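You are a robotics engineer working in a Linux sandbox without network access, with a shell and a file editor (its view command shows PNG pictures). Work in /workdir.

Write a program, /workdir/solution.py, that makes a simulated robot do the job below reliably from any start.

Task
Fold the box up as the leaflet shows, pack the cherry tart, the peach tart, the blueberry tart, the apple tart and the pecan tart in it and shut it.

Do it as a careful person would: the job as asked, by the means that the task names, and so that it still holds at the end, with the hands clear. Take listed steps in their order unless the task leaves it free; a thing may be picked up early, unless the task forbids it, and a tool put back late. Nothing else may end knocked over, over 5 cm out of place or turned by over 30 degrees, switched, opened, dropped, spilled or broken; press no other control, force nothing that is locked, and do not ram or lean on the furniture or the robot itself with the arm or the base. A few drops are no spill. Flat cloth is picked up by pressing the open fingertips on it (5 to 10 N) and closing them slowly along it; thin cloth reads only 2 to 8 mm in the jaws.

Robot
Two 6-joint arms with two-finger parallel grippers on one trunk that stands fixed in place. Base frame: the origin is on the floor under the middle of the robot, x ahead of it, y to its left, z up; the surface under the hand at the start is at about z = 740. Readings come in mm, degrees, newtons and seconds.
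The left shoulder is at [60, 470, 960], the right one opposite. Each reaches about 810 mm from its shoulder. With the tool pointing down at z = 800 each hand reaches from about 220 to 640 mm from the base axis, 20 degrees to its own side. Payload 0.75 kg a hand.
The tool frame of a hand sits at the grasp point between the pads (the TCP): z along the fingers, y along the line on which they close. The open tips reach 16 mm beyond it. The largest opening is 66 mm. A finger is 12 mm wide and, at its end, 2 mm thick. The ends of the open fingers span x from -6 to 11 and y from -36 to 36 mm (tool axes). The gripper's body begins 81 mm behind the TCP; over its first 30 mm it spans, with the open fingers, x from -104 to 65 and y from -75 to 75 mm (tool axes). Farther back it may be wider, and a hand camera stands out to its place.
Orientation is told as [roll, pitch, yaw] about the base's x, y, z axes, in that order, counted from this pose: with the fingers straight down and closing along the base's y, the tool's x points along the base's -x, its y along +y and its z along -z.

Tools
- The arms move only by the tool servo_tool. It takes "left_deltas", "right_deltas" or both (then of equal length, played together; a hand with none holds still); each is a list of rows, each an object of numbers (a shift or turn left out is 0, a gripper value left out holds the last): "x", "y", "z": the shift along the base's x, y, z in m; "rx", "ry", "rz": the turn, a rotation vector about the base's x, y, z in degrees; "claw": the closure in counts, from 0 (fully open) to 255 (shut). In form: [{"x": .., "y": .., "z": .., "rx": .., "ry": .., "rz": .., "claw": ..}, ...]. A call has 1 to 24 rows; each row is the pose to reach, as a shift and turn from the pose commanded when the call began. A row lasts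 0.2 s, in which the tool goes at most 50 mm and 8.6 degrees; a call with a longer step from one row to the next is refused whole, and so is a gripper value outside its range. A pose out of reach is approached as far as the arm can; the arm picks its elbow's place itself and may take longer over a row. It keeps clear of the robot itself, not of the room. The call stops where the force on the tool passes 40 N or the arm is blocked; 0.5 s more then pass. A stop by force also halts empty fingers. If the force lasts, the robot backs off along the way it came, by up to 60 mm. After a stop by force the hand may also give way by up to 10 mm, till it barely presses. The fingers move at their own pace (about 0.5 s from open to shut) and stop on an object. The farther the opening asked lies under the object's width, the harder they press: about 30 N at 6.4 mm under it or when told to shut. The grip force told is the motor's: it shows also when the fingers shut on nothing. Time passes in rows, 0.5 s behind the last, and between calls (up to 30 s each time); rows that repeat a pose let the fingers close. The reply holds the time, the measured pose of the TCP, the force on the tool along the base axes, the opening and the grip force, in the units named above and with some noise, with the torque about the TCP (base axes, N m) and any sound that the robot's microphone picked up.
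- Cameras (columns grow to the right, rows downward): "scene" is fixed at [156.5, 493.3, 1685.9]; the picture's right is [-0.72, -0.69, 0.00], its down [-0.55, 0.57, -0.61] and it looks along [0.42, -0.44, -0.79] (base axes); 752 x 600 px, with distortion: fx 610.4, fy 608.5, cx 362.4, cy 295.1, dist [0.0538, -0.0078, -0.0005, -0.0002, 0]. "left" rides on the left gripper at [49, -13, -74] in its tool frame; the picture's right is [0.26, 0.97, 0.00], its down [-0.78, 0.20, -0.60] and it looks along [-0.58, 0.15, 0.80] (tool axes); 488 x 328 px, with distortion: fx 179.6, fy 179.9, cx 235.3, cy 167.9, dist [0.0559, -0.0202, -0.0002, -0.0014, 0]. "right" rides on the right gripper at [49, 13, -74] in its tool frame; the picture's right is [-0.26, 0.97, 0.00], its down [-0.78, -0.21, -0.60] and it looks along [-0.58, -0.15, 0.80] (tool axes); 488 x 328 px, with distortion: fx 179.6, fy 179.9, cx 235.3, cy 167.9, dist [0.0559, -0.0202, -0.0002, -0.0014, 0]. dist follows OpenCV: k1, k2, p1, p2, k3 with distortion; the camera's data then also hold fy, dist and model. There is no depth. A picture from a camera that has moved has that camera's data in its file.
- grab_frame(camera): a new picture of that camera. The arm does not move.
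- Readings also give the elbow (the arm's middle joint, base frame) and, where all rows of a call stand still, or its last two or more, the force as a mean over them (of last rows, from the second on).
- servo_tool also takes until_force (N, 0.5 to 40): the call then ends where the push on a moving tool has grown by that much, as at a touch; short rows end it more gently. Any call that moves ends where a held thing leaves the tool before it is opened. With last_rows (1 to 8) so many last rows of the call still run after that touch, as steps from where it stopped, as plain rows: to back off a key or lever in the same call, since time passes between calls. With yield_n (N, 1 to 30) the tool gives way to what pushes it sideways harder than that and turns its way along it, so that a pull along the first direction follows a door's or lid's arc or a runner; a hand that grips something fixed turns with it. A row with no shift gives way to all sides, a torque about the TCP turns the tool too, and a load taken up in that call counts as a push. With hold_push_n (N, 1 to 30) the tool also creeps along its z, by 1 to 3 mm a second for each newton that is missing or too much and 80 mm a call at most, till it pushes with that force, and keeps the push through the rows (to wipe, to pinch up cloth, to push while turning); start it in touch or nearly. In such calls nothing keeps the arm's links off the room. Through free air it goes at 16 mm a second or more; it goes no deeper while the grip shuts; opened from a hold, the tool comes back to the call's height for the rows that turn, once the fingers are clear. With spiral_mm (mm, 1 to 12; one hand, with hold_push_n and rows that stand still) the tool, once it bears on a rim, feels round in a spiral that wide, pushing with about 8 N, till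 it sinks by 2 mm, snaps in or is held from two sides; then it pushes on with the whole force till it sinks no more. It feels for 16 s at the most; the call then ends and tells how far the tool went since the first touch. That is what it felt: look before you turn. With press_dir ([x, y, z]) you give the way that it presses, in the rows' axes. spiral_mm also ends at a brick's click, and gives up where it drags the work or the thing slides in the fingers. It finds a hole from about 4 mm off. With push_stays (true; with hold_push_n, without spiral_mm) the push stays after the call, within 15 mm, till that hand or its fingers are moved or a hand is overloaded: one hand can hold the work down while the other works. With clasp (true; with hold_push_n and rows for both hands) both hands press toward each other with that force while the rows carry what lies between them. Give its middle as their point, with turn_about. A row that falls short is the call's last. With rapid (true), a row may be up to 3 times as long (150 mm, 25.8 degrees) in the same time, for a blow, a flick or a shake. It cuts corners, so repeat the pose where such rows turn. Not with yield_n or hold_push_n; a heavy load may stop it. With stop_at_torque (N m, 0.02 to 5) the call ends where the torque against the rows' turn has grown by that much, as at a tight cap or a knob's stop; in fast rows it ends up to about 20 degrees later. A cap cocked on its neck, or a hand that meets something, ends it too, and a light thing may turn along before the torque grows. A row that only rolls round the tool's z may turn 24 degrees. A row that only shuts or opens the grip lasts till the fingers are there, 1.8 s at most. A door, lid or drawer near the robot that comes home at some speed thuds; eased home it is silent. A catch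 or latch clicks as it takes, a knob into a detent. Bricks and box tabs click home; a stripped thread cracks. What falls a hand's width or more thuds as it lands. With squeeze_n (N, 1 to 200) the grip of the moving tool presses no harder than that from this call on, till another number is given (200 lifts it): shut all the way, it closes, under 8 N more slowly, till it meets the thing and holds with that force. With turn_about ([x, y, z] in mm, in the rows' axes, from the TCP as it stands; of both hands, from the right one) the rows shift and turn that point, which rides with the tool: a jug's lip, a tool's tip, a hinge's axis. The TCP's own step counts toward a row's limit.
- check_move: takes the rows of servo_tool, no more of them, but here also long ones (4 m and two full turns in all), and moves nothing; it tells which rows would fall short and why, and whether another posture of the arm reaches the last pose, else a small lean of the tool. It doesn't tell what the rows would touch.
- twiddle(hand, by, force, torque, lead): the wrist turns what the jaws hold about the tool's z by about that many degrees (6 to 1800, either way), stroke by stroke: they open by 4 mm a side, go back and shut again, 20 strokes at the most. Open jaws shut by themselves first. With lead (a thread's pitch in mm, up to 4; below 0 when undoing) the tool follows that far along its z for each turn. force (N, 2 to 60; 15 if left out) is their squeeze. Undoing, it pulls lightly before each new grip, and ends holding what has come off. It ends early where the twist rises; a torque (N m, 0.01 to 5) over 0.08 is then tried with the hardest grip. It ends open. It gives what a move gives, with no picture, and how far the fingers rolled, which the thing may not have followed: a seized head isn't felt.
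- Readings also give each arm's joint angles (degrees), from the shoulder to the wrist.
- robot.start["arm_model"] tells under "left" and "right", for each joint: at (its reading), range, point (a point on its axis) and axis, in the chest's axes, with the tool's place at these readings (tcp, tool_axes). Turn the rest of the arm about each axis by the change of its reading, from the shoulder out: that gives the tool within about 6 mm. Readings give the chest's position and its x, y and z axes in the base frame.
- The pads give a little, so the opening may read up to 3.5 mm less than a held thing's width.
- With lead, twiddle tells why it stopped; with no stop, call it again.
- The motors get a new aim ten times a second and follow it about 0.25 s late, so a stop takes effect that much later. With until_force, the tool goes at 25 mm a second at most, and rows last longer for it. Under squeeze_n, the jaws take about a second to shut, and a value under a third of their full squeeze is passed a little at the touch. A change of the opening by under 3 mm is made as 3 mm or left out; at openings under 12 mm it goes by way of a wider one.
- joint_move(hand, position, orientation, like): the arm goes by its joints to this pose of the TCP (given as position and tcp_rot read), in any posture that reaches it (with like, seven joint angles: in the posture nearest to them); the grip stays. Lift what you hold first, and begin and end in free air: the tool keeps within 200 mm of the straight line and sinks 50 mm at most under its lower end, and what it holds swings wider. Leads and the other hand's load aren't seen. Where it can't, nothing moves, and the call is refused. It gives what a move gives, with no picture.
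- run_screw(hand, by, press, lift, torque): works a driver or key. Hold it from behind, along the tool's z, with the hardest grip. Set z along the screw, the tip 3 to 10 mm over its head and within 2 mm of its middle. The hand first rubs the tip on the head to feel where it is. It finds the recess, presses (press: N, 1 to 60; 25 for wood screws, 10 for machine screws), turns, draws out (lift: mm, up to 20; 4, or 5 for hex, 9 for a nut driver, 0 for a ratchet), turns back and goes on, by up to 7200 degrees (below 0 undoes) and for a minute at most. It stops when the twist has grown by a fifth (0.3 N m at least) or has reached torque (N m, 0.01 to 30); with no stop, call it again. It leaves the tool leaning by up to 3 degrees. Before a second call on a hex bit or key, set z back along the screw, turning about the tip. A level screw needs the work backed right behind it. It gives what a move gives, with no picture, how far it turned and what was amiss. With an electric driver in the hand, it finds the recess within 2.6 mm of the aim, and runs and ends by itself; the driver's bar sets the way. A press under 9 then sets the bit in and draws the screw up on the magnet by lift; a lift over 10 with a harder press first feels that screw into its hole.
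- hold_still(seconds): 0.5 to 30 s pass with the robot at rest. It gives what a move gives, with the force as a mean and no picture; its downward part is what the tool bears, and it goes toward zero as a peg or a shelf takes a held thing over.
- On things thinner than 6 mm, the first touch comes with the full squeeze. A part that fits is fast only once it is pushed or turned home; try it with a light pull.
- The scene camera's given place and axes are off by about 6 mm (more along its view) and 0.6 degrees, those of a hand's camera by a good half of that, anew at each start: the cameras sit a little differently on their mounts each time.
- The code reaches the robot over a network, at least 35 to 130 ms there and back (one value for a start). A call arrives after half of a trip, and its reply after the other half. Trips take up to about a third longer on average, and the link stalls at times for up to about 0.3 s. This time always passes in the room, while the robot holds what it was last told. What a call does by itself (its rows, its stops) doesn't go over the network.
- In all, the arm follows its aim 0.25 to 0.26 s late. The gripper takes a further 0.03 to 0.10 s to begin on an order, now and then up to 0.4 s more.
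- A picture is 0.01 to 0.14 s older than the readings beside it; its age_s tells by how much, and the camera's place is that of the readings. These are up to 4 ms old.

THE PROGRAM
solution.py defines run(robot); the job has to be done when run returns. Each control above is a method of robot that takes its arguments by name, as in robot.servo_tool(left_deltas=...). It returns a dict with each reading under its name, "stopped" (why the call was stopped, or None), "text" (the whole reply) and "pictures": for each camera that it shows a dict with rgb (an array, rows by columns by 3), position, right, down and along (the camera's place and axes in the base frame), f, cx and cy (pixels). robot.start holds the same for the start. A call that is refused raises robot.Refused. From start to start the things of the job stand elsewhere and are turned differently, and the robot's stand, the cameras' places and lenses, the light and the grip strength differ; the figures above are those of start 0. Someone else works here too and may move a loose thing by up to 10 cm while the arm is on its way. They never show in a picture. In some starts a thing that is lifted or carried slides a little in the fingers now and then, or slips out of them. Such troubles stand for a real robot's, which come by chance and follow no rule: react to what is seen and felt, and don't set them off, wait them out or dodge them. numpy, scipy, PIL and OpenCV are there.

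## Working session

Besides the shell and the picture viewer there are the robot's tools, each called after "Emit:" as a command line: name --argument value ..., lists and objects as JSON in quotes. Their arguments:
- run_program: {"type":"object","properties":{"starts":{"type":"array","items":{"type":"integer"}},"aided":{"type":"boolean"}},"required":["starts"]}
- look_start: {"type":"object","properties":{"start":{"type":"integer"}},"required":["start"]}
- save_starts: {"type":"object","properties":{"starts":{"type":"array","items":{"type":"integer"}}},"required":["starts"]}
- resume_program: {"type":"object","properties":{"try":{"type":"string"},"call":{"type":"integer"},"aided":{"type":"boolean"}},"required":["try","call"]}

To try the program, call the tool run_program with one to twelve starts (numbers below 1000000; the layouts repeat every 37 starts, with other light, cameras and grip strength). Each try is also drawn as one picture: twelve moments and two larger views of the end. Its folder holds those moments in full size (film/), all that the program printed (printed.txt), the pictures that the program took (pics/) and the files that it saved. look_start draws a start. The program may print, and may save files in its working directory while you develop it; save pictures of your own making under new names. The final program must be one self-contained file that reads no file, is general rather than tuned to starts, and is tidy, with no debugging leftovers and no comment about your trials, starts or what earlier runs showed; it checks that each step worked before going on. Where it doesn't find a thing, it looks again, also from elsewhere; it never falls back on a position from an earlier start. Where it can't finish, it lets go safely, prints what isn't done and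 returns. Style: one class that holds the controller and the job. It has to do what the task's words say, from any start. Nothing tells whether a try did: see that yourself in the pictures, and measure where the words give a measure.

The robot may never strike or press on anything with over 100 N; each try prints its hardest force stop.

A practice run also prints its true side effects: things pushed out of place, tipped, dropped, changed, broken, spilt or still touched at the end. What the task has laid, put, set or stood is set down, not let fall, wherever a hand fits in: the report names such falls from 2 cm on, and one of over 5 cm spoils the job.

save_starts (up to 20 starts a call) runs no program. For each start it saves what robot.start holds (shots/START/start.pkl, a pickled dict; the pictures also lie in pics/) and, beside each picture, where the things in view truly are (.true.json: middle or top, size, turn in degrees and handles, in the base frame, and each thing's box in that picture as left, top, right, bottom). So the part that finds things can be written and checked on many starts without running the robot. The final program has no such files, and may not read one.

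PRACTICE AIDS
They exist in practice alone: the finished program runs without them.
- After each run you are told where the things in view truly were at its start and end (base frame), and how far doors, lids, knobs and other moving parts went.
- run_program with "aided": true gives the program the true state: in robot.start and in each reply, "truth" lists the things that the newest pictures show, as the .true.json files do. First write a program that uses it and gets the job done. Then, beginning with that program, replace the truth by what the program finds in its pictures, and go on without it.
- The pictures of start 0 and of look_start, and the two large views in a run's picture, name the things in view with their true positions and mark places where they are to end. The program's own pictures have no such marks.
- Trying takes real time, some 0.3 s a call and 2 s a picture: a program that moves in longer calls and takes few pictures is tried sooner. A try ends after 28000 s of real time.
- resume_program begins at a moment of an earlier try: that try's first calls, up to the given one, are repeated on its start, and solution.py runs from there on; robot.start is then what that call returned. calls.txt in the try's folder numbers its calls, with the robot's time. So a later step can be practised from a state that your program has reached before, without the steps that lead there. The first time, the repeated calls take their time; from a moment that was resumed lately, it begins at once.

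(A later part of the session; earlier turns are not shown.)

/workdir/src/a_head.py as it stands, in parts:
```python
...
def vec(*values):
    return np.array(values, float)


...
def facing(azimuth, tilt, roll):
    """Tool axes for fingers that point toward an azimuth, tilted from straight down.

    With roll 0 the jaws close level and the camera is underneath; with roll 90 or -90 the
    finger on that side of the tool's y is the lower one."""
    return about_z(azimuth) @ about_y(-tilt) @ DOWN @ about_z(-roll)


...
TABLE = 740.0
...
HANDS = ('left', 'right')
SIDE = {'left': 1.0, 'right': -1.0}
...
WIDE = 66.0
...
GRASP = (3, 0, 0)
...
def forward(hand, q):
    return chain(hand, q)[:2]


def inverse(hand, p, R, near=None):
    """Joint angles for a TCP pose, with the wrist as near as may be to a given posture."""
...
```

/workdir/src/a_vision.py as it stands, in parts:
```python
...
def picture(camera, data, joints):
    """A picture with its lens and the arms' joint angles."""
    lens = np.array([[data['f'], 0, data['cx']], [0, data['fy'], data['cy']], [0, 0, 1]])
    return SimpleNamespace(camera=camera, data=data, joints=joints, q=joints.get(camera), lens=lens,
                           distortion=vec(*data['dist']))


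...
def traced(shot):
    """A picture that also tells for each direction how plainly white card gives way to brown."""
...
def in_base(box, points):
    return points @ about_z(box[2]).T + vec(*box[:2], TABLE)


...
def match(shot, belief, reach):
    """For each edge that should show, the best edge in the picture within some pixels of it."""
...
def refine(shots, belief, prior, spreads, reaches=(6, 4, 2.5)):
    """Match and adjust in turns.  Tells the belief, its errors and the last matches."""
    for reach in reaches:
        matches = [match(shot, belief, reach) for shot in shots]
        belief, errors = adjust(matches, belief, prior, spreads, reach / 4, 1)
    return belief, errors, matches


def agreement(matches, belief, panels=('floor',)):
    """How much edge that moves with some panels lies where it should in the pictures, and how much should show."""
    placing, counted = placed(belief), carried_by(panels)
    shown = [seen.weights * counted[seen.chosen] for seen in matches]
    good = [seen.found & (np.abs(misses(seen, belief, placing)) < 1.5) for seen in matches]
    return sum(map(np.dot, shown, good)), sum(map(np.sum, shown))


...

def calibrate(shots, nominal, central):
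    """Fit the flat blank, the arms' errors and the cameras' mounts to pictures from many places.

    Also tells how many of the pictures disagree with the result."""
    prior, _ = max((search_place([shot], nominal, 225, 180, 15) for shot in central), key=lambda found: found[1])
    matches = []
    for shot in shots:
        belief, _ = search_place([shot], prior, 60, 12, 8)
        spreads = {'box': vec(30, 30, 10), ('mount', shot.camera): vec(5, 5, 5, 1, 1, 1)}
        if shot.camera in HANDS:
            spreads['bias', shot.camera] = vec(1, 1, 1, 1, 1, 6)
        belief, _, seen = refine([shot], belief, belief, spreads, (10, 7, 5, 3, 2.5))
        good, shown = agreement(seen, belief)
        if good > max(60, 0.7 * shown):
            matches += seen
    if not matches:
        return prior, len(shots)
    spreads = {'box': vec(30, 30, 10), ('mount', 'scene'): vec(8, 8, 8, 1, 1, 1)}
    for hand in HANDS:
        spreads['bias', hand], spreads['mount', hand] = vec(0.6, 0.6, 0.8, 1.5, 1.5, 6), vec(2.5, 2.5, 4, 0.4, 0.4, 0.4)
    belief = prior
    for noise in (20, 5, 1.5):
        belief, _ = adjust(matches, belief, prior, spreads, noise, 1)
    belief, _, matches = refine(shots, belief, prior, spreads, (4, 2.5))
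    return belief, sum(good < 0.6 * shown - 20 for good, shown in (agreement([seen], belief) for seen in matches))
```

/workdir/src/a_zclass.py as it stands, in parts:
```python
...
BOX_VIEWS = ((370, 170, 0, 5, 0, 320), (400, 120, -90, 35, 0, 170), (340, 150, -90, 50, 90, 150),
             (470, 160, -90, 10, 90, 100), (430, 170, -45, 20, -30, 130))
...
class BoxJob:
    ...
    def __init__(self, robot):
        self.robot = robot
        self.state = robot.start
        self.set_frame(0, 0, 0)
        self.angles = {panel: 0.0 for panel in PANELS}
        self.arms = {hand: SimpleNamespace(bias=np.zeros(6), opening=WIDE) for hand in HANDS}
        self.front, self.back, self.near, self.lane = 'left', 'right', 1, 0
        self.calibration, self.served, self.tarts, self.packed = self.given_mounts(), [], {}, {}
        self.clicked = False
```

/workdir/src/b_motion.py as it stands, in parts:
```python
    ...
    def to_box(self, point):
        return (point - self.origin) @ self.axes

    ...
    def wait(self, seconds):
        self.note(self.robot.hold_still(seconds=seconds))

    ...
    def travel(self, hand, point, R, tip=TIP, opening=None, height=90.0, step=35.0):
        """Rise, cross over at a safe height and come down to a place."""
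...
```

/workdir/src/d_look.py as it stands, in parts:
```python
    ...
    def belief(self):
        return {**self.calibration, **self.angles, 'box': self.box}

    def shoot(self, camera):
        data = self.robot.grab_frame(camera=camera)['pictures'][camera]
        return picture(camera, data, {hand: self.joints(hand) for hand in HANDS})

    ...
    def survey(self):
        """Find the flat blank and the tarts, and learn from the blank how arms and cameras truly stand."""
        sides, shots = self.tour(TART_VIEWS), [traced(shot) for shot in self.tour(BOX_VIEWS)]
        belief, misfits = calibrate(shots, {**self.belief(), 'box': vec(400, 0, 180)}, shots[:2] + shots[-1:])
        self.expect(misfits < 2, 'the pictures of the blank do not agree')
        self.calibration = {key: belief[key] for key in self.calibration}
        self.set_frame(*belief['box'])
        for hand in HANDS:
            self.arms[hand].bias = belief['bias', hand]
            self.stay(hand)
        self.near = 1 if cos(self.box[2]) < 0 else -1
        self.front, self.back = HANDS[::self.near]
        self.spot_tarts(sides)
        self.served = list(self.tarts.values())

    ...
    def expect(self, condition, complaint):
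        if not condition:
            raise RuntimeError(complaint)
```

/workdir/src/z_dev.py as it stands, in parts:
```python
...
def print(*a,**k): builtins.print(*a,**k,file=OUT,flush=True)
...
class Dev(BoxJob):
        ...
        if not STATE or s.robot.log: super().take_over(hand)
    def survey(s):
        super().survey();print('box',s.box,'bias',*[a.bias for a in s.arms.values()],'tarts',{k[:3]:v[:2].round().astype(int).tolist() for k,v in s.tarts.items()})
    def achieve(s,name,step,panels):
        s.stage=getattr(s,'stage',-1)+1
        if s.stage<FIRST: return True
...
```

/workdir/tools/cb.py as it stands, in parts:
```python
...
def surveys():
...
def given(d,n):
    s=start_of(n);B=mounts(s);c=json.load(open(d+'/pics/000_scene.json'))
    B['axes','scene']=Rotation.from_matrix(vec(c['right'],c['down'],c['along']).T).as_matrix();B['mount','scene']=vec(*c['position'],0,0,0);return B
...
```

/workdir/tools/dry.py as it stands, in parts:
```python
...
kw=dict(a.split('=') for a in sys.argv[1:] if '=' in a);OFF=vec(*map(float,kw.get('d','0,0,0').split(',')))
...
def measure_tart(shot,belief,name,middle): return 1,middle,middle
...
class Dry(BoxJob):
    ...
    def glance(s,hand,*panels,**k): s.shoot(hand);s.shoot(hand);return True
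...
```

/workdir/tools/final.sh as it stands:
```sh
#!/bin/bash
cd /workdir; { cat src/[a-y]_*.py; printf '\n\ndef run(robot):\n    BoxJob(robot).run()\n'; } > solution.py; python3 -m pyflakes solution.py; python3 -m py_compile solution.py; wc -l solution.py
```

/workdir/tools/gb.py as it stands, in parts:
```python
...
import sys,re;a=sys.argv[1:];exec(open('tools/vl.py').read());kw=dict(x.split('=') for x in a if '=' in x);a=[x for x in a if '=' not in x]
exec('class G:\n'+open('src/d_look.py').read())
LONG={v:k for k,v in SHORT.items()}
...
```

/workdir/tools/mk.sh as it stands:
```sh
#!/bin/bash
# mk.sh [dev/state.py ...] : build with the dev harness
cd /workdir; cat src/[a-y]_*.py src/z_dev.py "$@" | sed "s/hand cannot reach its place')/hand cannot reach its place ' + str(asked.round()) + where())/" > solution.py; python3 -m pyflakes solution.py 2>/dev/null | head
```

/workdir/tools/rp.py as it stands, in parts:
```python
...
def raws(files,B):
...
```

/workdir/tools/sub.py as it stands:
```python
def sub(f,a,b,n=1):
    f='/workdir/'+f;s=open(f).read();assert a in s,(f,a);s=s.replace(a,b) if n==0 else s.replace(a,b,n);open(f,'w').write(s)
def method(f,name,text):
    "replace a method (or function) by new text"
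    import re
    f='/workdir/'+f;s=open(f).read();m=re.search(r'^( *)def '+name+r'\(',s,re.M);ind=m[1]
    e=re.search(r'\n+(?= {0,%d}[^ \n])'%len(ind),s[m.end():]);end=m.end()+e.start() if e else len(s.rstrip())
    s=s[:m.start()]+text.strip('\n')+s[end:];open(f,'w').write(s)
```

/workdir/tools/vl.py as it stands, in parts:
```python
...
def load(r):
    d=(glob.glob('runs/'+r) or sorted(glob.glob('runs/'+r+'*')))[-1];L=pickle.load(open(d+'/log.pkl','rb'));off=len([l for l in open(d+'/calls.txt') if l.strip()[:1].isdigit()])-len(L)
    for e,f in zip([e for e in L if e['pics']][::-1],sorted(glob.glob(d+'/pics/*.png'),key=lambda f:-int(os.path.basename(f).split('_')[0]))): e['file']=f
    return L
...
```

```bash
cd /workdir; cat > /tmp/t4.py <<'E'
import sys;part=int(sys.argv[1]);sys.argv=['x'];__name__='y'
exec(open('/workdir/tools/cb.py').read())
S=[s for s in surveys() if s[1]%37 in (3,13)][part::2]
src=open('src/a_vision.py').read();src=src[src.index('def calibrate'):]
for d,n,g in S:
  B=given(d,n);shots=[traced(picture(*r)) for r in raws(g,B)]
  for reaches in ('(4, 2.5)','(10, 7, 4, 2.5)','(14, 10, 7, 5, 4, 2.5)'):
    exec(src.replace('(4, 2.5))',reaches+')'))
    b,m=calibrate(shots,{**B,'box':vec(400,0,180)},shots[:2]+shots[-1:]);A=[agreement([match(s,b,2.5)],b) for s in shots]
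    print(d[5:8],n,reaches[:4],'m',m,'|',*['%d/%d'%a for a in A[0:10:2]],'|',*['%d/%d'%a for a in A[1:10:2]],'| %d/%d'%A[-1],b['box'],b['bias','left' if n%37==13 else 'right'],b['mount','left' if n%37==13 else 'right'][:3],flush=True)
E
export OMP_NUM_THREADS=1 OPENBLAS_NUM_THREADS=1; (python3 /tmp/t4.py 0 > /tmp/cb0.txt 2>&1 &  python3 /tmp/t4.py 1 > /tmp/cb1.txt 2>&1; wait); cat /tmp/cb0.txt /tmp/cb1.txt
```

```text
064 13 (4,  m 0 | 131/151 53/63 37/49 30/31 76/82 | 213/226 115/127 111/131 93/95 108/114 | 79/97 [ 395.45 -153.64  147.69] [ 1.13  0.06 -0.05 -2.75 -0.19  2.25] [ 45.78 -16.79 -73.76]
064 13 (10, m 0 | 131/151 53/63 37/49 30/31 76/82 | 213/226 115/127 111/131 93/95 108/114 | 80/97 [ 395.41 -153.62  147.68] [ 1.13  0.05 -0.04 -2.75 -0.19  2.25] [ 45.77 -16.77 -73.73]
064 13 (14, m 0 | 131/151 53/63 37/49 30/31 76/82 | 213/226 115/127 111/131 93/95 108/114 | 80/97 [ 395.42 -153.62  147.68] [ 1.13  0.05 -0.04 -2.75 -0.19  2.26] [ 45.77 -16.76 -73.74]
078 827 (4,  m 0 | 145/164 50/62 27/44 14/46 65/69 | 215/227 116/128 105/124 100/101 107/113 | 105/126 [ 396.03 -154.46  147.67] [ 1.06  0.17 -0.1  -2.56 -0.3   2.06] [ 50.59 -16.22 -75.29]
078 827 (10, m 0 | 144/163 49/62 33/45 46/48 64/69 | 215/227 118/129 105/124 100/101 107/113 | 105/125 [ 395.04 -153.06  147.84] [ 1.25  0.05 -0.02 -2.7  -0.14  2.56] [ 52.92 -16.81 -75.82]
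078 827 (14, m 0 | 144/163 49/62 33/45 46/48 64/69 | 215/227 118/129 105/124 100/101 107/113 | 105/125 [ 395.03 -153.05  147.85] [ 1.25  0.05 -0.01 -2.69 -0.14  2.57] [ 52.95 -16.77 -75.86]
082 270103 (4,  m 2 | 217/232 170/174 138/155 151/155 158/164 | 190/194 48/88 3/53 0/20 48/63 | 214/219 [398.69 147.93 143.03] [-0.42 -0.1   0.15  2.08  0.55  5.32] [ 46.01  12.2  -70.06]
082 270103 (10, m 0 | 217/232 170/174 137/155 151/155 158/164 | 188/194 64/89 49/51 18/18 47/62 | 214/219 [398.75 148.48 143.03] [-0.92  0.02  0.2   2.61  0.65  4.81] [ 45.78  13.84 -71.13]
082 270103 (14, m 0 | 217/232 170/174 137/155 151/155 158/164 | 188/194 64/88 49/51 18/18 47/62 | 214/219 [398.76 148.47 143.03] [-0.92  0.01  0.21  2.61  0.65  4.81] [ 45.77  13.85 -71.14]
082 270103 (4,  m 1 | 220/231 170/174 138/155 155/159 148/162 | 190/194 64/84 6/53 0/20 45/49 | 215/221 [398.2  147.83 143.01] [-0.49 -0.2   0.33  2.21  0.54  5.27] [ 45.86  12.16 -70.17]
082 270103 (10, m 0 | 219/232 170/174 138/155 155/159 148/162 | 189/194 65/83 48/50 19/19 46/49 | 215/221 [398.52 148.71 143.06] [-0.94 -0.02  0.26  2.62  0.63  4.76] [ 45.84  14.08 -71.47]
082 270103 (14, m 0 | 219/232 170/174 138/155 155/159 148/162 | 189/194 65/83 48/50 19/19 46/49 | 215/221 [398.52 148.72 143.06] [-0.94 -0.02  0.26  2.62  0.63  4.76] [ 45.83  14.08 -71.47]
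077 743 (4,  m 3 | 205/235 134/177 124/157 109/148 111/158 | 192/195 20/90 16/59 0/26 4/70 | 171/173 [401.4  149.66 143.54] [-0.32 -0.27  0.02  2.06  0.76  5.01] [ 49.17  12.46 -72.77]
077 743 (10, m 0 | 208/236 134/177 124/157 110/148 110/157 | 192/195 67/90 53/58 24/24 49/66 | 171/173 [398.86 148.02 143.08] [-0.99 -0.2   0.4   2.68  0.6   4.8 ] [ 53.69  12.8  -76.85]
077 743 (14, m 0 | 208/236 134/177 124/157 110/148 110/157 | 192/196 67/90 53/58 24/24 49/66 | 171/173 [398.87 148.02 143.08] [-0.98 -0.2   0.4   2.68  0.61  4.8 ] [ 53.69  12.79 -76.84]
082 270103 (4,  m 2 | 217/232 167/173 140/153 153/155 157/162 | 189/192 43/90 1/51 0/21 46/66 | 212/220 [398.73 147.64 143.12] [-0.31 -0.18  0.12  1.86  0.52  5.3 ] [ 46.34  12.26 -70.2 ]
082 270103 (10, m 0 | 217/232 167/173 140/153 154/156 159/162 | 188/193 64/89 49/50 17/17 46/64 | 212/220 [398.46 148.04 143.07] [-0.95 -0.01  0.26  2.6   0.67  4.72] [ 45.73  13.68 -71.84]
082 270103 (14, m 0 | 217/232 167/173 140/153 154/156 159/162 | 188/193 64/89 49/50 17/17 46/64 | 212/220 [398.45 148.03 143.07] [-0.95 -0.01  0.26  2.61  0.67  4.72] [ 45.75  13.69 -71.87]
082 270103 (4,  m 1 | 223/234 169/174 139/155 153/156 154/161 | 190/193 62/87 5/53 0/19 46/54 | 215/220 [398.12 147.88 142.98] [-0.42 -0.21  0.33  2.19  0.51  5.37] [ 45.91  12.02 -70.05]
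082 270103 (10, m 0 | 223/234 169/174 139/155 153/156 153/161 | 190/194 66/87 47/51 18/18 46/54 | 215/220 [398.57 148.83 143.05] [-0.91  0.01  0.22  2.62  0.62  4.79] [ 45.82  14.06 -71.4 ]
082 270103 (14, m 0 | 222/234 169/174 139/155 153/156 154/161 | 190/194 66/87 47/51 18/18 46/54 | 215/220 [398.55 148.82 143.05] [-0.91  0.01  0.22  2.62  0.63  4.79] [ 45.82  14.05 -71.41]
```

```bash
cd /workdir; cat > /tmp/e2.py <<'E'
exec(open('tools/sub.py').read())
sub('src/a_vision.py',"refine(shots, belief, prior, spreads, (4, 2.5))","refine(shots, belief, prior, spreads, (10, 7, 4, 2.5))")
f='src/d_look.py'
method(f,'view','''
    def view(self, x, y, azimuth, tilt, roll, distance, aside):
        """Take a picture with each hand, from places that mirror each other about a line some way aside."""
        for hand, side in SIDE.items():
            R = facing(azimuth * side, tilt, roll * side)
            point = self.to_box(vec(x, aside + y * side, TABLE) - distance * R[:, 2])
            self.travel(hand, point, self.axes.T @ R, GRASP, WIDE, height=point[2])
        self.wait(0.5)
        return [self.shoot(hand) for hand in HANDS]
''')
method(f,'tour','''
    def tour(self, views, aside=0.0):
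        """Take pictures from several views, and one with the fixed camera."""
        return [shot for view in views for shot in self.view(*view, aside)] + [self.shoot('scene')]
''')
sub(f,"self.tour(BOX_VIEWS)]","self.tour(BOX_VIEWS, self.aside)]")
sub(f,"        self.expect(misfits < 2,","        self.aside += np.copysign(40, in_base(belief['box'], 85 * Y)[1] - self.aside)  # for a further look\n        self.expect(misfits < 2,")
sub('src/a_zclass.py',"        self.clicked = False","        self.aside, self.clicked = 0.0, False")
E
python3 /tmp/e2.py; cat tools/all.sh; sed -n 1,60p tools/dry.py 2>/dev/null | cut -c1-220
export OMP_NUM_THREADS=1 OPENBLAS_NUM_THREADS=1; (python3 tools/cb.py wide 0 > /tmp/cb0.txt 2>&1 &  python3 tools/cb.py wide 1 > /tmp/cb1.txt 2>&1; wait) ; tail -n1 /tmp/cb0.txt
```

```text
#!/bin/bash
cd /workdir; (python3 tools/dry.py "$@" $(seq 0 2 36) > /tmp/d0 & python3 tools/dry.py "$@" $(seq 1 2 36) > /tmp/d1; wait); sort -n /tmp/d0 /tmp/d1 | grep -v '\] $' | cut -c1-220
"dry run of the job on an ideal robot: reach, row limits, clearances.  dry.py [d=dx,dy,dyaw] starts"
import sys,pickle,os,glob,traceback,numpy as np
sys.path.insert(0,'/workdir/tools');from lay import layouts
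src=''.join(open(f).read() for f in sorted(glob.glob('/workdir/src/[a-y]_*.py'))).replace("hand cannot reach its place')","hand cannot reach its place', asked.round())")
exec(compile(src,'solution.py','exec'));LEAF=pickle.load(open('/workdir/v/leaf.pkl','rb'));LAY=layouts()
from scipy.spatial import cKDTree
kw=dict(a.split('=') for a in sys.argv[1:] if '=' in a);OFF=vec(*map(float,kw.get('d','0,0,0').split(',')))
def boxpts(lo,hi,d=14):
    ax=[np.linspace(a,b,max(2,int((b-a)/d)+2)) for a,b in zip(lo,hi)];P=np.stack(np.meshgrid(*ax),-1).reshape(-1,3)
    return P[((P==lo)|(P==hi)).any(1)]
BODY={h:np.vstack([boxpts((-32,-75,-115),(32,75,-78)),boxpts((-25,-25,-200),(25,25,-115)),boxpts((-112,-25,-125),(-60,25,-80)),boxpts((-60,-15,-140),(-25,15,-110)),boxpts((38,-12-13*SIDE[h],-95),(65,12-13*SIDE[h],-72))])
FING=vec(*[(x,y,16-75*t) for t in np.linspace(0,1,10) for x in (-2-16*t,3,8+20*t) for y in (0,2+26*t)])
def handpts(h,op): return np.vstack([BODY[h],FING+(0,op/2,0),(FING+(0,op/2,0))*(1,-1,1)])
LIM=dict(z=5,m=1,w=8,b=3,g=20,l=12,t=12,c=4,x=int(kw.get('x',9)))
class Mock:
    Refused=ValueError
    def __init__(s,n):
        s.start=start=pickle.load(open(f'/workdir/shots/{n}/start.pkl','rb'));s.q={h:np.delete(vec(*start[h+'_joint angles']),2) for h in HANDS};s.c={h:forward(h,s.q[h]-slack(h,s.q[h])[0]) for h in HANDS};s.op={h:66 for 
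        C=LEAF[n];s.leaf=(C[0],np.array([unit(C[1]-C[0]),unit(C[3]-C[0]),np.cross(unit(C[1]-C[0]),unit(C[3]-C[0]))]).T)
        s.tarts={k[:-5]:vec(*t['centre']) for k,t in LAY[n].items() if k.endswith('tart')}
        if n==36: s.tarts.update(cherry=vec(330,-560,760),peach=vec(370,-480,760))
    def rep(s):
        r=dict(stopped=None,text='',time_s=round(s.t,1),pictures={})
        for h in HANDS:
            q=s.q[h];p,R=forward(h,q)
            r.update({h+'_joint angles':list(np.insert(q,2,0)),h+'_position':list(p),h+'_tcp_rot':list(Rotation.from_matrix(R@DOWN).as_euler('xyz',degrees=True)),h+'_force':[0,0,0],h+'_opening':s.op[h],h+'_grasp_force':0
        return r
    def chk(s,hands):
        W={};m=lambda k,v:s.worst.__setitem__(k,min(s.worst.get(k,999),round(v)));j=s.job
        for h in HANDS:
            qa=inverse(h,*s.c[h],s.q[h]);sag,f=slack(h,qa);q=np.clip(s.q[h],qa+sag-f,qa+sag+f);s.q[h]=q
            p,R,P,_=chain(h,q);loc=handpts(h,s.op[h]);w=loc@R.T+p;W[h]=np.vstack([w,np.linspace(P[2],P[3],20)])
            if h not in hands: continue
            body=loc[:,2]<-50
            m('z'+h[0],w[body,2].min()-740);m('m'+h[0],min((qa-JOINT_MIN).min(),(JOINT_MAX-qa).min()));m('w'+h[0],abs(qa[4]));m('beam'+h[0],np.maximum(w[:,0]-165,w[:,2]-875).min())
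            l=(w-s.leaf[0])@s.leaf[1];m('leaf'+h[0],(np.linalg.norm(l-np.clip(l,0,(421,302,0)),axis=1)).min())
            if any(f.name=='swing' for f in traceback.extract_stack()) and j.box[0]:
                pb=j.to_box(w);PL=placed(j.angles);m('x'+h[0],min(((pb-PL[1][o])@PL[0][o]@pl[:,:3].T-pl[:,3]).max(1).min() for o,pl,_ in SOLIDS))
            for t in j.tarts.values():
                d=w-t;m('tart'+h[0],np.hypot(np.maximum(np.hypot(*d[:,:2].T)-25,0),np.maximum(d[:,2]-10,0)).min())
        if np.linalg.norm(W['left'][0]-W['right'][0])<500: m('gap',cKDTree(W['left']).query(W['right'])[0].min())
    def done(s):
        fr=[f for f in traceback.extract_stack() if f.filename=='solution.py' and f.name not in('call','send','play','move','swing','travel','<genexpr>','<listcomp>','take_over','run','attempt','follow','steps','approach
        for k,v in s.worst.items():
            if v<LIM[k[0]] and not(k[0]=='z' and fr[-1].name=='let_up'):
                key=f'{fr[-1].name}:{k}';s.found[key]=min(s.found.get(key,999),v)
        return s.rep()
    def joint_move(s,hand,position,orientation,like=None):
        s.n+=1;s.worst={};s.c[hand]=(vec(*position),Rotation.from_euler('xyz',orientation,degrees=True).as_matrix()@DOWN);s.q[hand]=np.delete(vec(*like),2);s.chk([hand]);s.t+=1;return s.done()
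    def servo_tool(s,left_deltas=None,right_deltas=None,**kw):
        s.n+=1;s.worst={};c0=dict(s.c);D={h:d for h,d in (('left',left_deltas),('right',right_deltas)) if d};N=len(list(D.values())[0])
        for i in range(N):
            for h,d in D.items():
                g=lambda *k:vec(*[d[i].get(x,0) for x in k]);new=(c0[h][0]+1000*g('x','y','z'),turn(g('rx','ry','rz'))@c0[h][1])
                if np.linalg.norm(new[0]-s.c[h][0])>50 or np.linalg.norm(rotvec(new[1]@s.c[h][1].T))>8.6: print(s.n,'ROW TOO LONG',h,i)
                s.c[h]=new;s.op[h]=66*(1-d[i]['claw']/255)
            if (N-1-i)%2==0: s.chk(D)
            s.t+=.2
        s.t+=.6;return s.done()
    def hold_still(s,seconds): s.n+=1;s.t+=seconds;return s.rep()
rss 283
```

```bash
cd /workdir; sed -n 60,200p tools/dry.py | cut -c1-240; cat > /tmp/t5.py <<'E'
exec(open('tools/rp.py').read())
def L(t): return {(r[1],r[2]):r for p in (0,1) for r in pickle.load(open(f'v/cb_{t}{p}.pkl','rb'))}
a,b=L('base'),L('wide');print(len(b),'misfits',sum(r[4] for r in b.values()))
print('worst picture shares',sorted(round(min(g/max(s,1) for g,s in r[5]),2) for r in b.values())[:12])
qs={h:[inverse(h,vec(400,100*SIDE[h],760),facing(-90*SIDE[h],30,0))] for h in HANDS}
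for k in b:
    d=[np.linalg.norm(forward(h,qs[h][0]+a[k][3]['bias',h])[0]-a[k][3]['box'][:2]@np.eye(2,3)-forward(h,qs[h][0]+b[k][3]['bias',h])[0]+b[k][3]['box'][:2]@np.eye(2,3)) for h in HANDS]
    if max(d)>.3: print(k[0],k[0]%37,np.round(d,1),int(sum(g for g,s in b[k][5])-sum(g for g,s in a[k][5])))
for h in HANDS:
    X_=np.array([r[3]['bias',h] for r in b.values()]);print(h,X_.std(0),np.abs(X_).max(0))
E
python3 /tmp/t5.py
```

```text
    def hold_still(s,seconds): s.n+=1;s.t+=seconds;return s.rep()
def calibrate(shots,nominal,central):
    b=LAY[N]['box'];return {**nominal,'box':vec(*b['centre'][:2],b['yaw'])},0
def sight_tarts(shot,belief,middle,reach): return [(1,k,t) for k,t in M.tarts.items() if np.abs(t-middle).max()<reach]
def measure_tart(shot,belief,name,middle): return 1,middle,middle
def camera_pose(shot,belief): return vec(0,0,2000),None
class Dry(BoxJob):
    def shoot(s,camera): s.robot.pics=getattr(s.robot,'pics',0)+1;return SimpleNamespace(camera=camera)
    def glance(s,hand,*panels,**k): s.shoot(hand);s.shoot(hand);return True
    def holds_tart(s,hand): return s.arms[hand].opening==0
    def count_in(s,hand,name):
        if vars(s).pop('lost',0): return False
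        s.packed[name]=s.aimed(hand,HELD)[:2];return True
    def pack(s,name):
        if 'lost' in kw and name==kw['lost']: s.tarts.pop(name);s.lost=True
        super().pack(name)
    def choose_lane(s,*a): super().choose_lane(*a);s.sites=getattr(s,'sites',[])+[int(s.lane)]
    def shift(s,x,y,k): super().shift(*vec(x,y,k)+OFF)
    def achieve(s,name,step,panels):
        try: step();return True
        except RuntimeError as e:
            fr=[f for f in traceback.extract_tb(e.__traceback__) if f.name not in('run','move','play','command','<dictcomp>','send','swing','steps','attempt','travel','follow')][-1]
            s.robot.found[f'EXC {fr.name}:{src.split(chr(10))[fr.lineno-1].strip()[:70]}']=e.args[-1];return False
import builtins
for N in [int(a) for a in sys.argv[1:] if '=' not in a] or range(37):
    M=Mock(N);j=Dry(M);M.job=j;print=lambda *a:None;j.run();print=builtins.print
    print(N,j.sites,*([M.n,M.pics,round(M.t)] if 'v' in kw else []),' '.join(f'{k}={v}' for k,v in M.found.items()),flush=True)
87 misfits 0
worst picture shares [np.float64(0.67), np.float64(0.7), np.float64(0.71), np.float64(0.71), np.float64(0.73), np.float64(0.73), np.float64(0.73), np.float64(0.74), np.float64(0.75), np.float64(0.75), np.float64(0.76), np.float64(0.76)]
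827 13 [2.5 0.3] 38
270103 3 [0.4 5. ] 88
270103 3 [0.3 4.1] 64
366315 15 [0.6 0.1] -1
743 3 [0.7 6.3] 156
270103 3 [0.3 4. ] 78
270103 3 [0.4 3.8] 63
left [0.81 0.22 0.3  2.31 1.57 1.85] [2.7  0.79 0.96 7.84 4.77 5.57]
right [0.87 0.23 0.31 2.37 1.2  2.7 ] [2.23 0.56 0.77 4.93 3.33 7.44]
```

```bash
cd /workdir; python3 - <<'E'
exec(open('/workdir/tools/sub.py').read())
sub('tools/dry.py',"def measure_tart(","def traced(s): return s\ndef measure_tart(")
sub('tools/dry.py',"    def glance(s,","    def survey(s):\n        s.aside=float(kw.get('aside',0));super().survey()\n        if 'aside' in kw: super().survey() if 'twice' in kw else 0;raise RuntimeError('end')\n    def glance(s,")
E
export OMP_NUM_THREADS=1 OPENBLAS_NUM_THREADS=1
for a in 40 -40 80 -80 120 -120; do echo "== $a"; tools/all.sh aside=$a | sed 's/EXC survey:if .aside[^=]*=.*end//; s/^[0-9]* \[[^]]*\]//' | sort | uniq -c | sort -rn | head -8; done
```

```text
== 40
     37  EXC survey:SIDE = {'left': 1.0, 'right': -1.0}=end
== -40
     37  EXC survey:SIDE = {'left': 1.0, 'right': -1.0}=end
== 80
     37  EXC survey:SIDE = {'left': 1.0, 'right': -1.0}=end
== -80
     37  EXC survey:SIDE = {'left': 1.0, 'right': -1.0}=end
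== 120
     37  EXC survey:SIDE = {'left': 1.0, 'right': -1.0}=end
== -120
     37  EXC survey:SIDE = {'left': 1.0, 'right': -1.0}=end
```

```bash
cd /workdir; tools/all.sh; cat > dev/x10.py <<'E'
LAST=0
_cal=calibrate;TRIES=[]
def calibrate(shots,*a):
    b,m=_cal(shots,*a);TRIES.append(1)
    print('misfits',m,b['box'],b['bias','left'].round(2).tolist(),b['bias','right'].round(2).tolist(),*['%d/%d'%agreement([match(s,b,2.5)],b) for s in shots])
    import resource;print('rss',resource.getrusage(resource.RUSAGE_SELF).ru_maxrss//1024)
    return b,m if len(TRIES)>3 else 5
E
tools/mk.sh dev/x10.py
```

```text
1 [140, 100] inspect:gap=11 fold_wing:gap=13
8 [140, 105] inspect:gap=11 fold_wing:gap=13
15 [135, 80] inspect:gap=15 fold_wing:gap=17
```

Emit:
run_program --starts '[743,827]'

```text
start 743: the program ran to its end; ended at 426 s after 284 calls; force stops 0; side effects: none; picture: runs/084_start743/film.png
truly, at the start (base frame, mm): box middle [401.0, 148.0, 741.0], turned 143.0 degrees; cherry tart middle [445.0, -520.0, 760.0], turned 2.0 degrees; box inside top [400.0, 147.0, 743.0], turned 143.0 degrees; peach tart middle [447.0, -430.0, 760.0], turned 42.0 degrees; blueberry tart middle [440.0, -340.0, 760.0], turned 82.0 degrees; apple tart middle [683.0, 447.0, 760.0], turned -128.0 degrees; pecan tart middle [598.0, 407.0, 760.0], turned -88.0 degrees; box back wall middle [328.0, 51.0, 741.0], turned to -0.0 degrees (shut 90.0, open 0.0); box right side middle [308.0, 217.0, 741.0], turned to 0.0 degrees (shut 90.0, open 0.0); box right back ear middle [236.0, 121.0, 741.0], turned to 0.0 degrees (shut 90.0, open 0.0); box left lid wing middle [342.0, -107.0, 741.0], turned to 0.0 degrees (shut 90.0, open 0.0); box left side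 middle [493.0, 79.0, 741.0], turned to 0.0 degrees (shut 90.0, open 0.0); box left back ear middle [421.0, -17.0, 741.0], turned to 0.0 degrees (shut 90.0, open 0.0); box front wall middle [473.0, 245.0, 741.0], turned to -0.0 degrees (shut 90.0, open 0.0); box right front ear middle [381.0, 315.0, 741.0], turned to -0.0 degrees (shut 90.0, open 0.0); box lid middle [259.0, -41.0, 741.0], turned to -0.0 degrees (shut 90.0, open 0.0)
truly, at the end (base frame, mm): box middle [401.0, 148.0, 741.0], turned 143.0 degrees; cherry tart middle [445.0, -520.0, 760.0], turned 2.0 degrees; box inside top [400.0, 147.0, 743.0], turned 143.0 degrees; peach tart middle [447.0, -430.0, 760.0], turned 42.0 degrees; blueberry tart middle [440.0, -340.0, 760.0], turned 82.0 degrees; apple tart middle [683.0, 447.0, 760.0], turned -128.0 degrees; pecan tart middle [598.0, 407.0, 760.0], turned -88.0 degrees; box right front ear middle [381.0, 315.0, 741.0], turned to -0.0 degrees (shut 90.0, open 0.0); box left lid wing middle [342.0, -107.0, 741.0], turned to 0.0 degrees (shut 90.0, open 0.0); box left back ear middle [421.0, -17.0, 741.0], turned to 0.0 degrees (shut 90.0, open 0.0); box front wall middle [473.0, 245.0, 741.0], turned to -0.0 degrees (shut 90.0, open 0.0); box wall top middle [489.0, 267.0, 741.0], turned to -0.0 degrees (shut 90.0, open 0.0); box inner wall middle [505.0, 288.0, 741.0], turned to 0.0 degrees (shut 90.0, open 0.0); box right side middle [308.0, 217.0, 741.0], turned to 0.0 degrees (shut 90.0, open 0.0); box lid middle [259.0, -41.0, 741.0], turned to -0.0 degrees (shut 90.0, open 0.0); box back wall middle [328.0, 51.0, 741.0], turned to -0.0 degrees (shut 90.0, open 0.0)
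truly, parts that move: box back wall turns from 90 (shut) to 0 (open) degrees: -0 at the start, -0 to -0 on the way, -0 at the end; box right side turns from 90 (shut) to 0 (open) degrees: 0 at the start, 0 to 0 on the way, 0 at the end; box right back ear turns from 90 (shut) to 0 (open) degrees: 0 at the start, 0 to 0 on the way, 0 at the end; box left lid wing turns from 90 (shut) to 0 (open) degrees: 0 at the start, 0 to 0 on the way, 0 at the end; box left side turns from 90 (shut) to 0 (open) degrees: 0 at the start, 0 to 0 on the way, 0 at the end; box left back ear turns from 90 (shut) to 0 (open) degrees: 0 at the start, 0 to 0 on the way, 0 at the end; box front wall turns from 90 (shut) to 0 (open) degrees: -0 at the start, -0 to -0 on the way, -0 at the end; box right front ear turns from 90 (shut) to 0 (open) degrees: -0 at the start, -0 to -0 on the way, -0 at the end

start 827: the program ran to its end; ended at 447 s after 284 calls; force stops 0; side effects: none; picture: runs/084_start827/film.png
truly, at the start (base frame, mm): box middle [397.0, -151.0, 741.0], turned 148.0 degrees; cherry tart middle [539.0, -484.0, 760.0], turned 140.0 degrees; box inside top [396.0, -153.0, 743.0], turned 148.0 degrees; peach tart middle [477.0, -551.0, 760.0], turned -180.0 degrees; blueberry tart middle [423.0, -622.0, 760.0], turned -140.0 degrees; apple tart middle [453.0, 340.0, 760.0], turned -133.0 degrees; pecan tart middle [364.0, 309.0, 760.0], turned -93.0 degrees; box left lid wing middle [359.0, -410.0, 741.0], turned to 0.0 degrees (shut 90.0, open 0.0); box left back ear middle [431.0, -315.0, 741.0], turned to 0.0 degrees (shut 90.0, open 0.0); box lid middle [271.0, -351.0, 741.0], turned to -0.0 degrees (shut 90.0, open 0.0); box back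 wall middle [333.0, -254.0, 741.0], turned to -0.0 degrees (shut 90.0, open 0.0); box right front ear middle [365.0, 14.0, 741.0], turned to -0.0 degrees (shut 90.0, open 0.0); box right side middle [299.0, -90.0, 741.0], turned to 0.0 degrees (shut 90.0, open 0.0); cooling board middle [480.0, -552.0, 745.0], turned 140.0 degrees; box lid flap middle [212.0, -445.0, 741.0], turned to 0.0 degrees (shut 90.0, open 0.0); box left side middle [495.0, -213.0, 741.0], turned to 0.0 degrees (shut 90.0, open 0.0)
truly, at the end (base frame, mm): box middle [397.0, -151.0, 741.0], turned 148.0 degrees; cherry tart middle [539.0, -484.0, 760.0], turned 140.0 degrees; box inside top [396.0, -153.0, 743.0], turned 148.0 degrees; peach tart middle [477.0, -551.0, 760.0], turned -180.0 degrees; blueberry tart middle [423.0, -622.0, 760.0], turned -140.0 degrees; apple tart middle [453.0, 340.0, 760.0], turned -133.0 degrees; pecan tart middle [364.0, 309.0, 760.0], turned -93.0 degrees; box left back ear middle [431.0, -315.0, 741.0], turned to 0.0 degrees (shut 90.0, open 0.0); box right front ear middle [365.0, 14.0, 741.0], turned to -0.0 degrees (shut 90.0, open 0.0); box back wall middle [333.0, -254.0, 741.0], turned to -0.0 degrees (shut 90.0, open 0.0); box left lid wing middle [359.0, -410.0, 741.0], turned to 0.0 degrees (shut 90.0, open 0.0); box inner wall middle [490.0, -3.0, 741.0], turned to 0.0 degrees (shut 90.0, open 0.0); box wall top middle [476.0, -26.0, 741.0], turned to -0.0 degrees (shut 90.0, open 0.0); box lid middle [271.0, -351.0, 741.0], turned to -0.0 degrees (shut 90.0, open 0.0); box left side middle [495.0, -213.0, 741.0], turned to 0.0 degrees (shut 90.0, open 0.0); box front wall middle [462.0, -49.0, 741.0], turned to -0.0 degrees (shut 90.0, open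 0.0)
truly, parts that move: box left lid wing turns from 90 (shut) to 0 (open) degrees: 0 at the start, 0 to 0 on the way, 0 at the end; box left back ear turns from 90 (shut) to 0 (open) degrees: 0 at the start, 0 to 0 on the way, 0 at the end; box lid turns from 90 (shut) to 0 (open) degrees: -0 at the start, -0 to -0 on the way, -0 at the end; box back wall turns from 90 (shut) to 0 (open) degrees: -0 at the start, -0 to -0 on the way, -0 at the end; box right front ear turns from 90 (shut) to 0 (open) degrees: -0 at the start, -0 to -0 on the way, -0 at the end; box right side turns from 90 (shut) to 0 (open) degrees: 0 at the start, 0 to 0 on the way, 0 at the end; box lid flap turns from 90 (shut) to 0 (open) degrees: 0 at the start, 0 to 0 on the way, 0 at the end; box left side turns from 90 (shut) to 0 (open) degrees: 0 at the start, 0 to 0 on the way, 0 at the end
```

```bash
cd /workdir; for s in 743 827; do cat runs/084_start$s/out.txt | cut -c1-260; done; ls runs | tail -4
```

```text
== 0 find the blank call 2 t 2 box [0. 0. 0.] lane 0
misfits 0 [399.4 149.6 143. ] [0.22, 0.05, 0.17, -0.12, -0.07, 1.43] [-0.92, -0.03, 0.21, 2.6, 0.58, 4.9] 179/233 194/196 133/177 68/87 131/159 52/58 109/150 25/25 115/160 48/62 170/173
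rss 200
   EXPECT survey:902
Trying to find the blank: the pictures of the blank do not agree.
misfits 0 [398.9 148.8 143.1] [0.22, -0.13, 0.32, -0.09, -0.14, 1.46] [-1.02, -0.17, 0.43, 2.67, 0.51, 4.79] 187/224 227/231 136/175 80/96 123/165 61/73 136/178 60/62 143/180 79/112 168/170
rss 206
   EXPECT survey:902
Trying to find the blank: the pictures of the blank do not agree.
misfits 0 [399.4 148.7 142.9] [0.21, -0.17, 0.31, -0.14, -0.16, 1.38] [-1.11, -0.27, 0.52, 2.72, 0.52, 4.79] 187/229 233/238 156/189 110/146 114/145 83/98 126/150 94/94 135/173 133/155 173/177
rss 206
   EXPECT survey:902
Trying to find the blank: the pictures of the blank do not agree.
misfits 0 [399.5 148.4 143. ] [0.26, -0.02, 0.19, -0.15, -0.17, 1.52] [-1.15, -0.31, 0.58, 2.71, 0.54, 4.78] 152/202 244/254 143/185 141/176 103/130 108/121 101/111 164/167 180/222 158/169 182/186
rss 206
box [399.5 148.4 143. ] bias [ 0.3 -0.   0.2 -0.2 -0.2  1.5] [-1.1 -0.3  0.6  2.7  0.5  4.8] tarts {'che': [440, -520], 'pea': [442, -430], 'blu': [436, -339], 'pec': [598, 406], 'app': [682, 444]}
time 425.6 calls 284
== 0 find the blank call 2 t 2 box [0. 0. 0.] lane 0
misfits 0 [ 394.9 -153.1  147.8] [1.31, -0.04, 0.12, -2.7, -0.2, 2.54] [1.16, 0.04, 0.16, -4.56, 0.88, 1.76] 146/163 212/223 47/65 114/127 33/57 107/125 47/47 96/98 61/65 106/113 104/123
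rss 196
   EXPECT survey:902
Trying to find the blank: the pictures of the blank do not agree.
misfits 0 [ 394.2 -153.4  147.7] [1.32, -0.05, 0.1, -2.72, -0.21, 2.53] [1.17, 0.2, 0.06, -4.59, 0.96, 1.93] 156/167 228/237 74/89 124/142 48/61 102/121 61/75 108/116 57/67 114/126 98/127
rss 199
   EXPECT survey:902
Trying to find the blank: the pictures of the blank do not agree.
misfits 0 [ 393.8 -153.1  147.6] [1.31, 0.18, -0.0, -2.74, -0.18, 2.32] [1.23, 0.21, 0.07, -4.56, 1.0, 2.1] 155/172 216/231 88/118 136/170 57/68 118/136 96/130 119/129 93/106 159/179 137/163
rss 200
   EXPECT survey:902
Trying to find the blank: the pictures of the blank do not agree.
misfits 0 [ 393.3 -153.5  147.5] [1.33, 0.1, 0.08, -2.74, -0.26, 2.27] [1.24, 0.13, 0.23, -4.5, 0.93, 2.1] 178/195 203/217 129/140 142/184 87/94 107/117 114/143 149/158 161/182 169/193 153/183
rss 204
box [ 393.3 -153.5  147.5] bias [ 1.3  0.1  0.1 -2.7 -0.3  2.3] [ 1.2  0.1  0.2 -4.5  0.9  2.1] tarts {'pea': [471, -553], 'che': [531, -487], 'blu': [417, -624], 'pec': [361, 308], 'app': [451, 340]}
time 446.3 calls 284
082_start962031
082_start99914
084_start743
084_start827
```

```bash
cd /workdir; tools/final.sh 2>&1 | tail -2; cp solution.py old/final_v3.py; awk 'length>120' solution.py | wc -l; grep -c '^class ' solution.py; grep -n "open(\|pickle\|truth\|import" solution.py; python3 - <<'E'
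import glob
used={int(d.split('start')[1]) for d in glob.glob('/workdir/runs/*_start*')}
out=[]
for i,l in enumerate((3,13,26,4,14,32,2,29,8,23,17,34)):
    n=l+37*(1000+2111*i)
    assert n not in used;out.append(n)
print(out)
E
```

```text
python3.13: No module named pyflakes
1638 solution.py
0
1
6:import re
7:from contextlib import suppress
8:from functools import partial
9:from itertools import product
10:from types import SimpleNamespace
12:import cv2
13:import numpy as np
14:from scipy.spatial.transform import Rotation
[37003, 115120, 193240, 271325, 349442, 427567, 505644, 583778, 661864, 739986, 818087, 896211]
```

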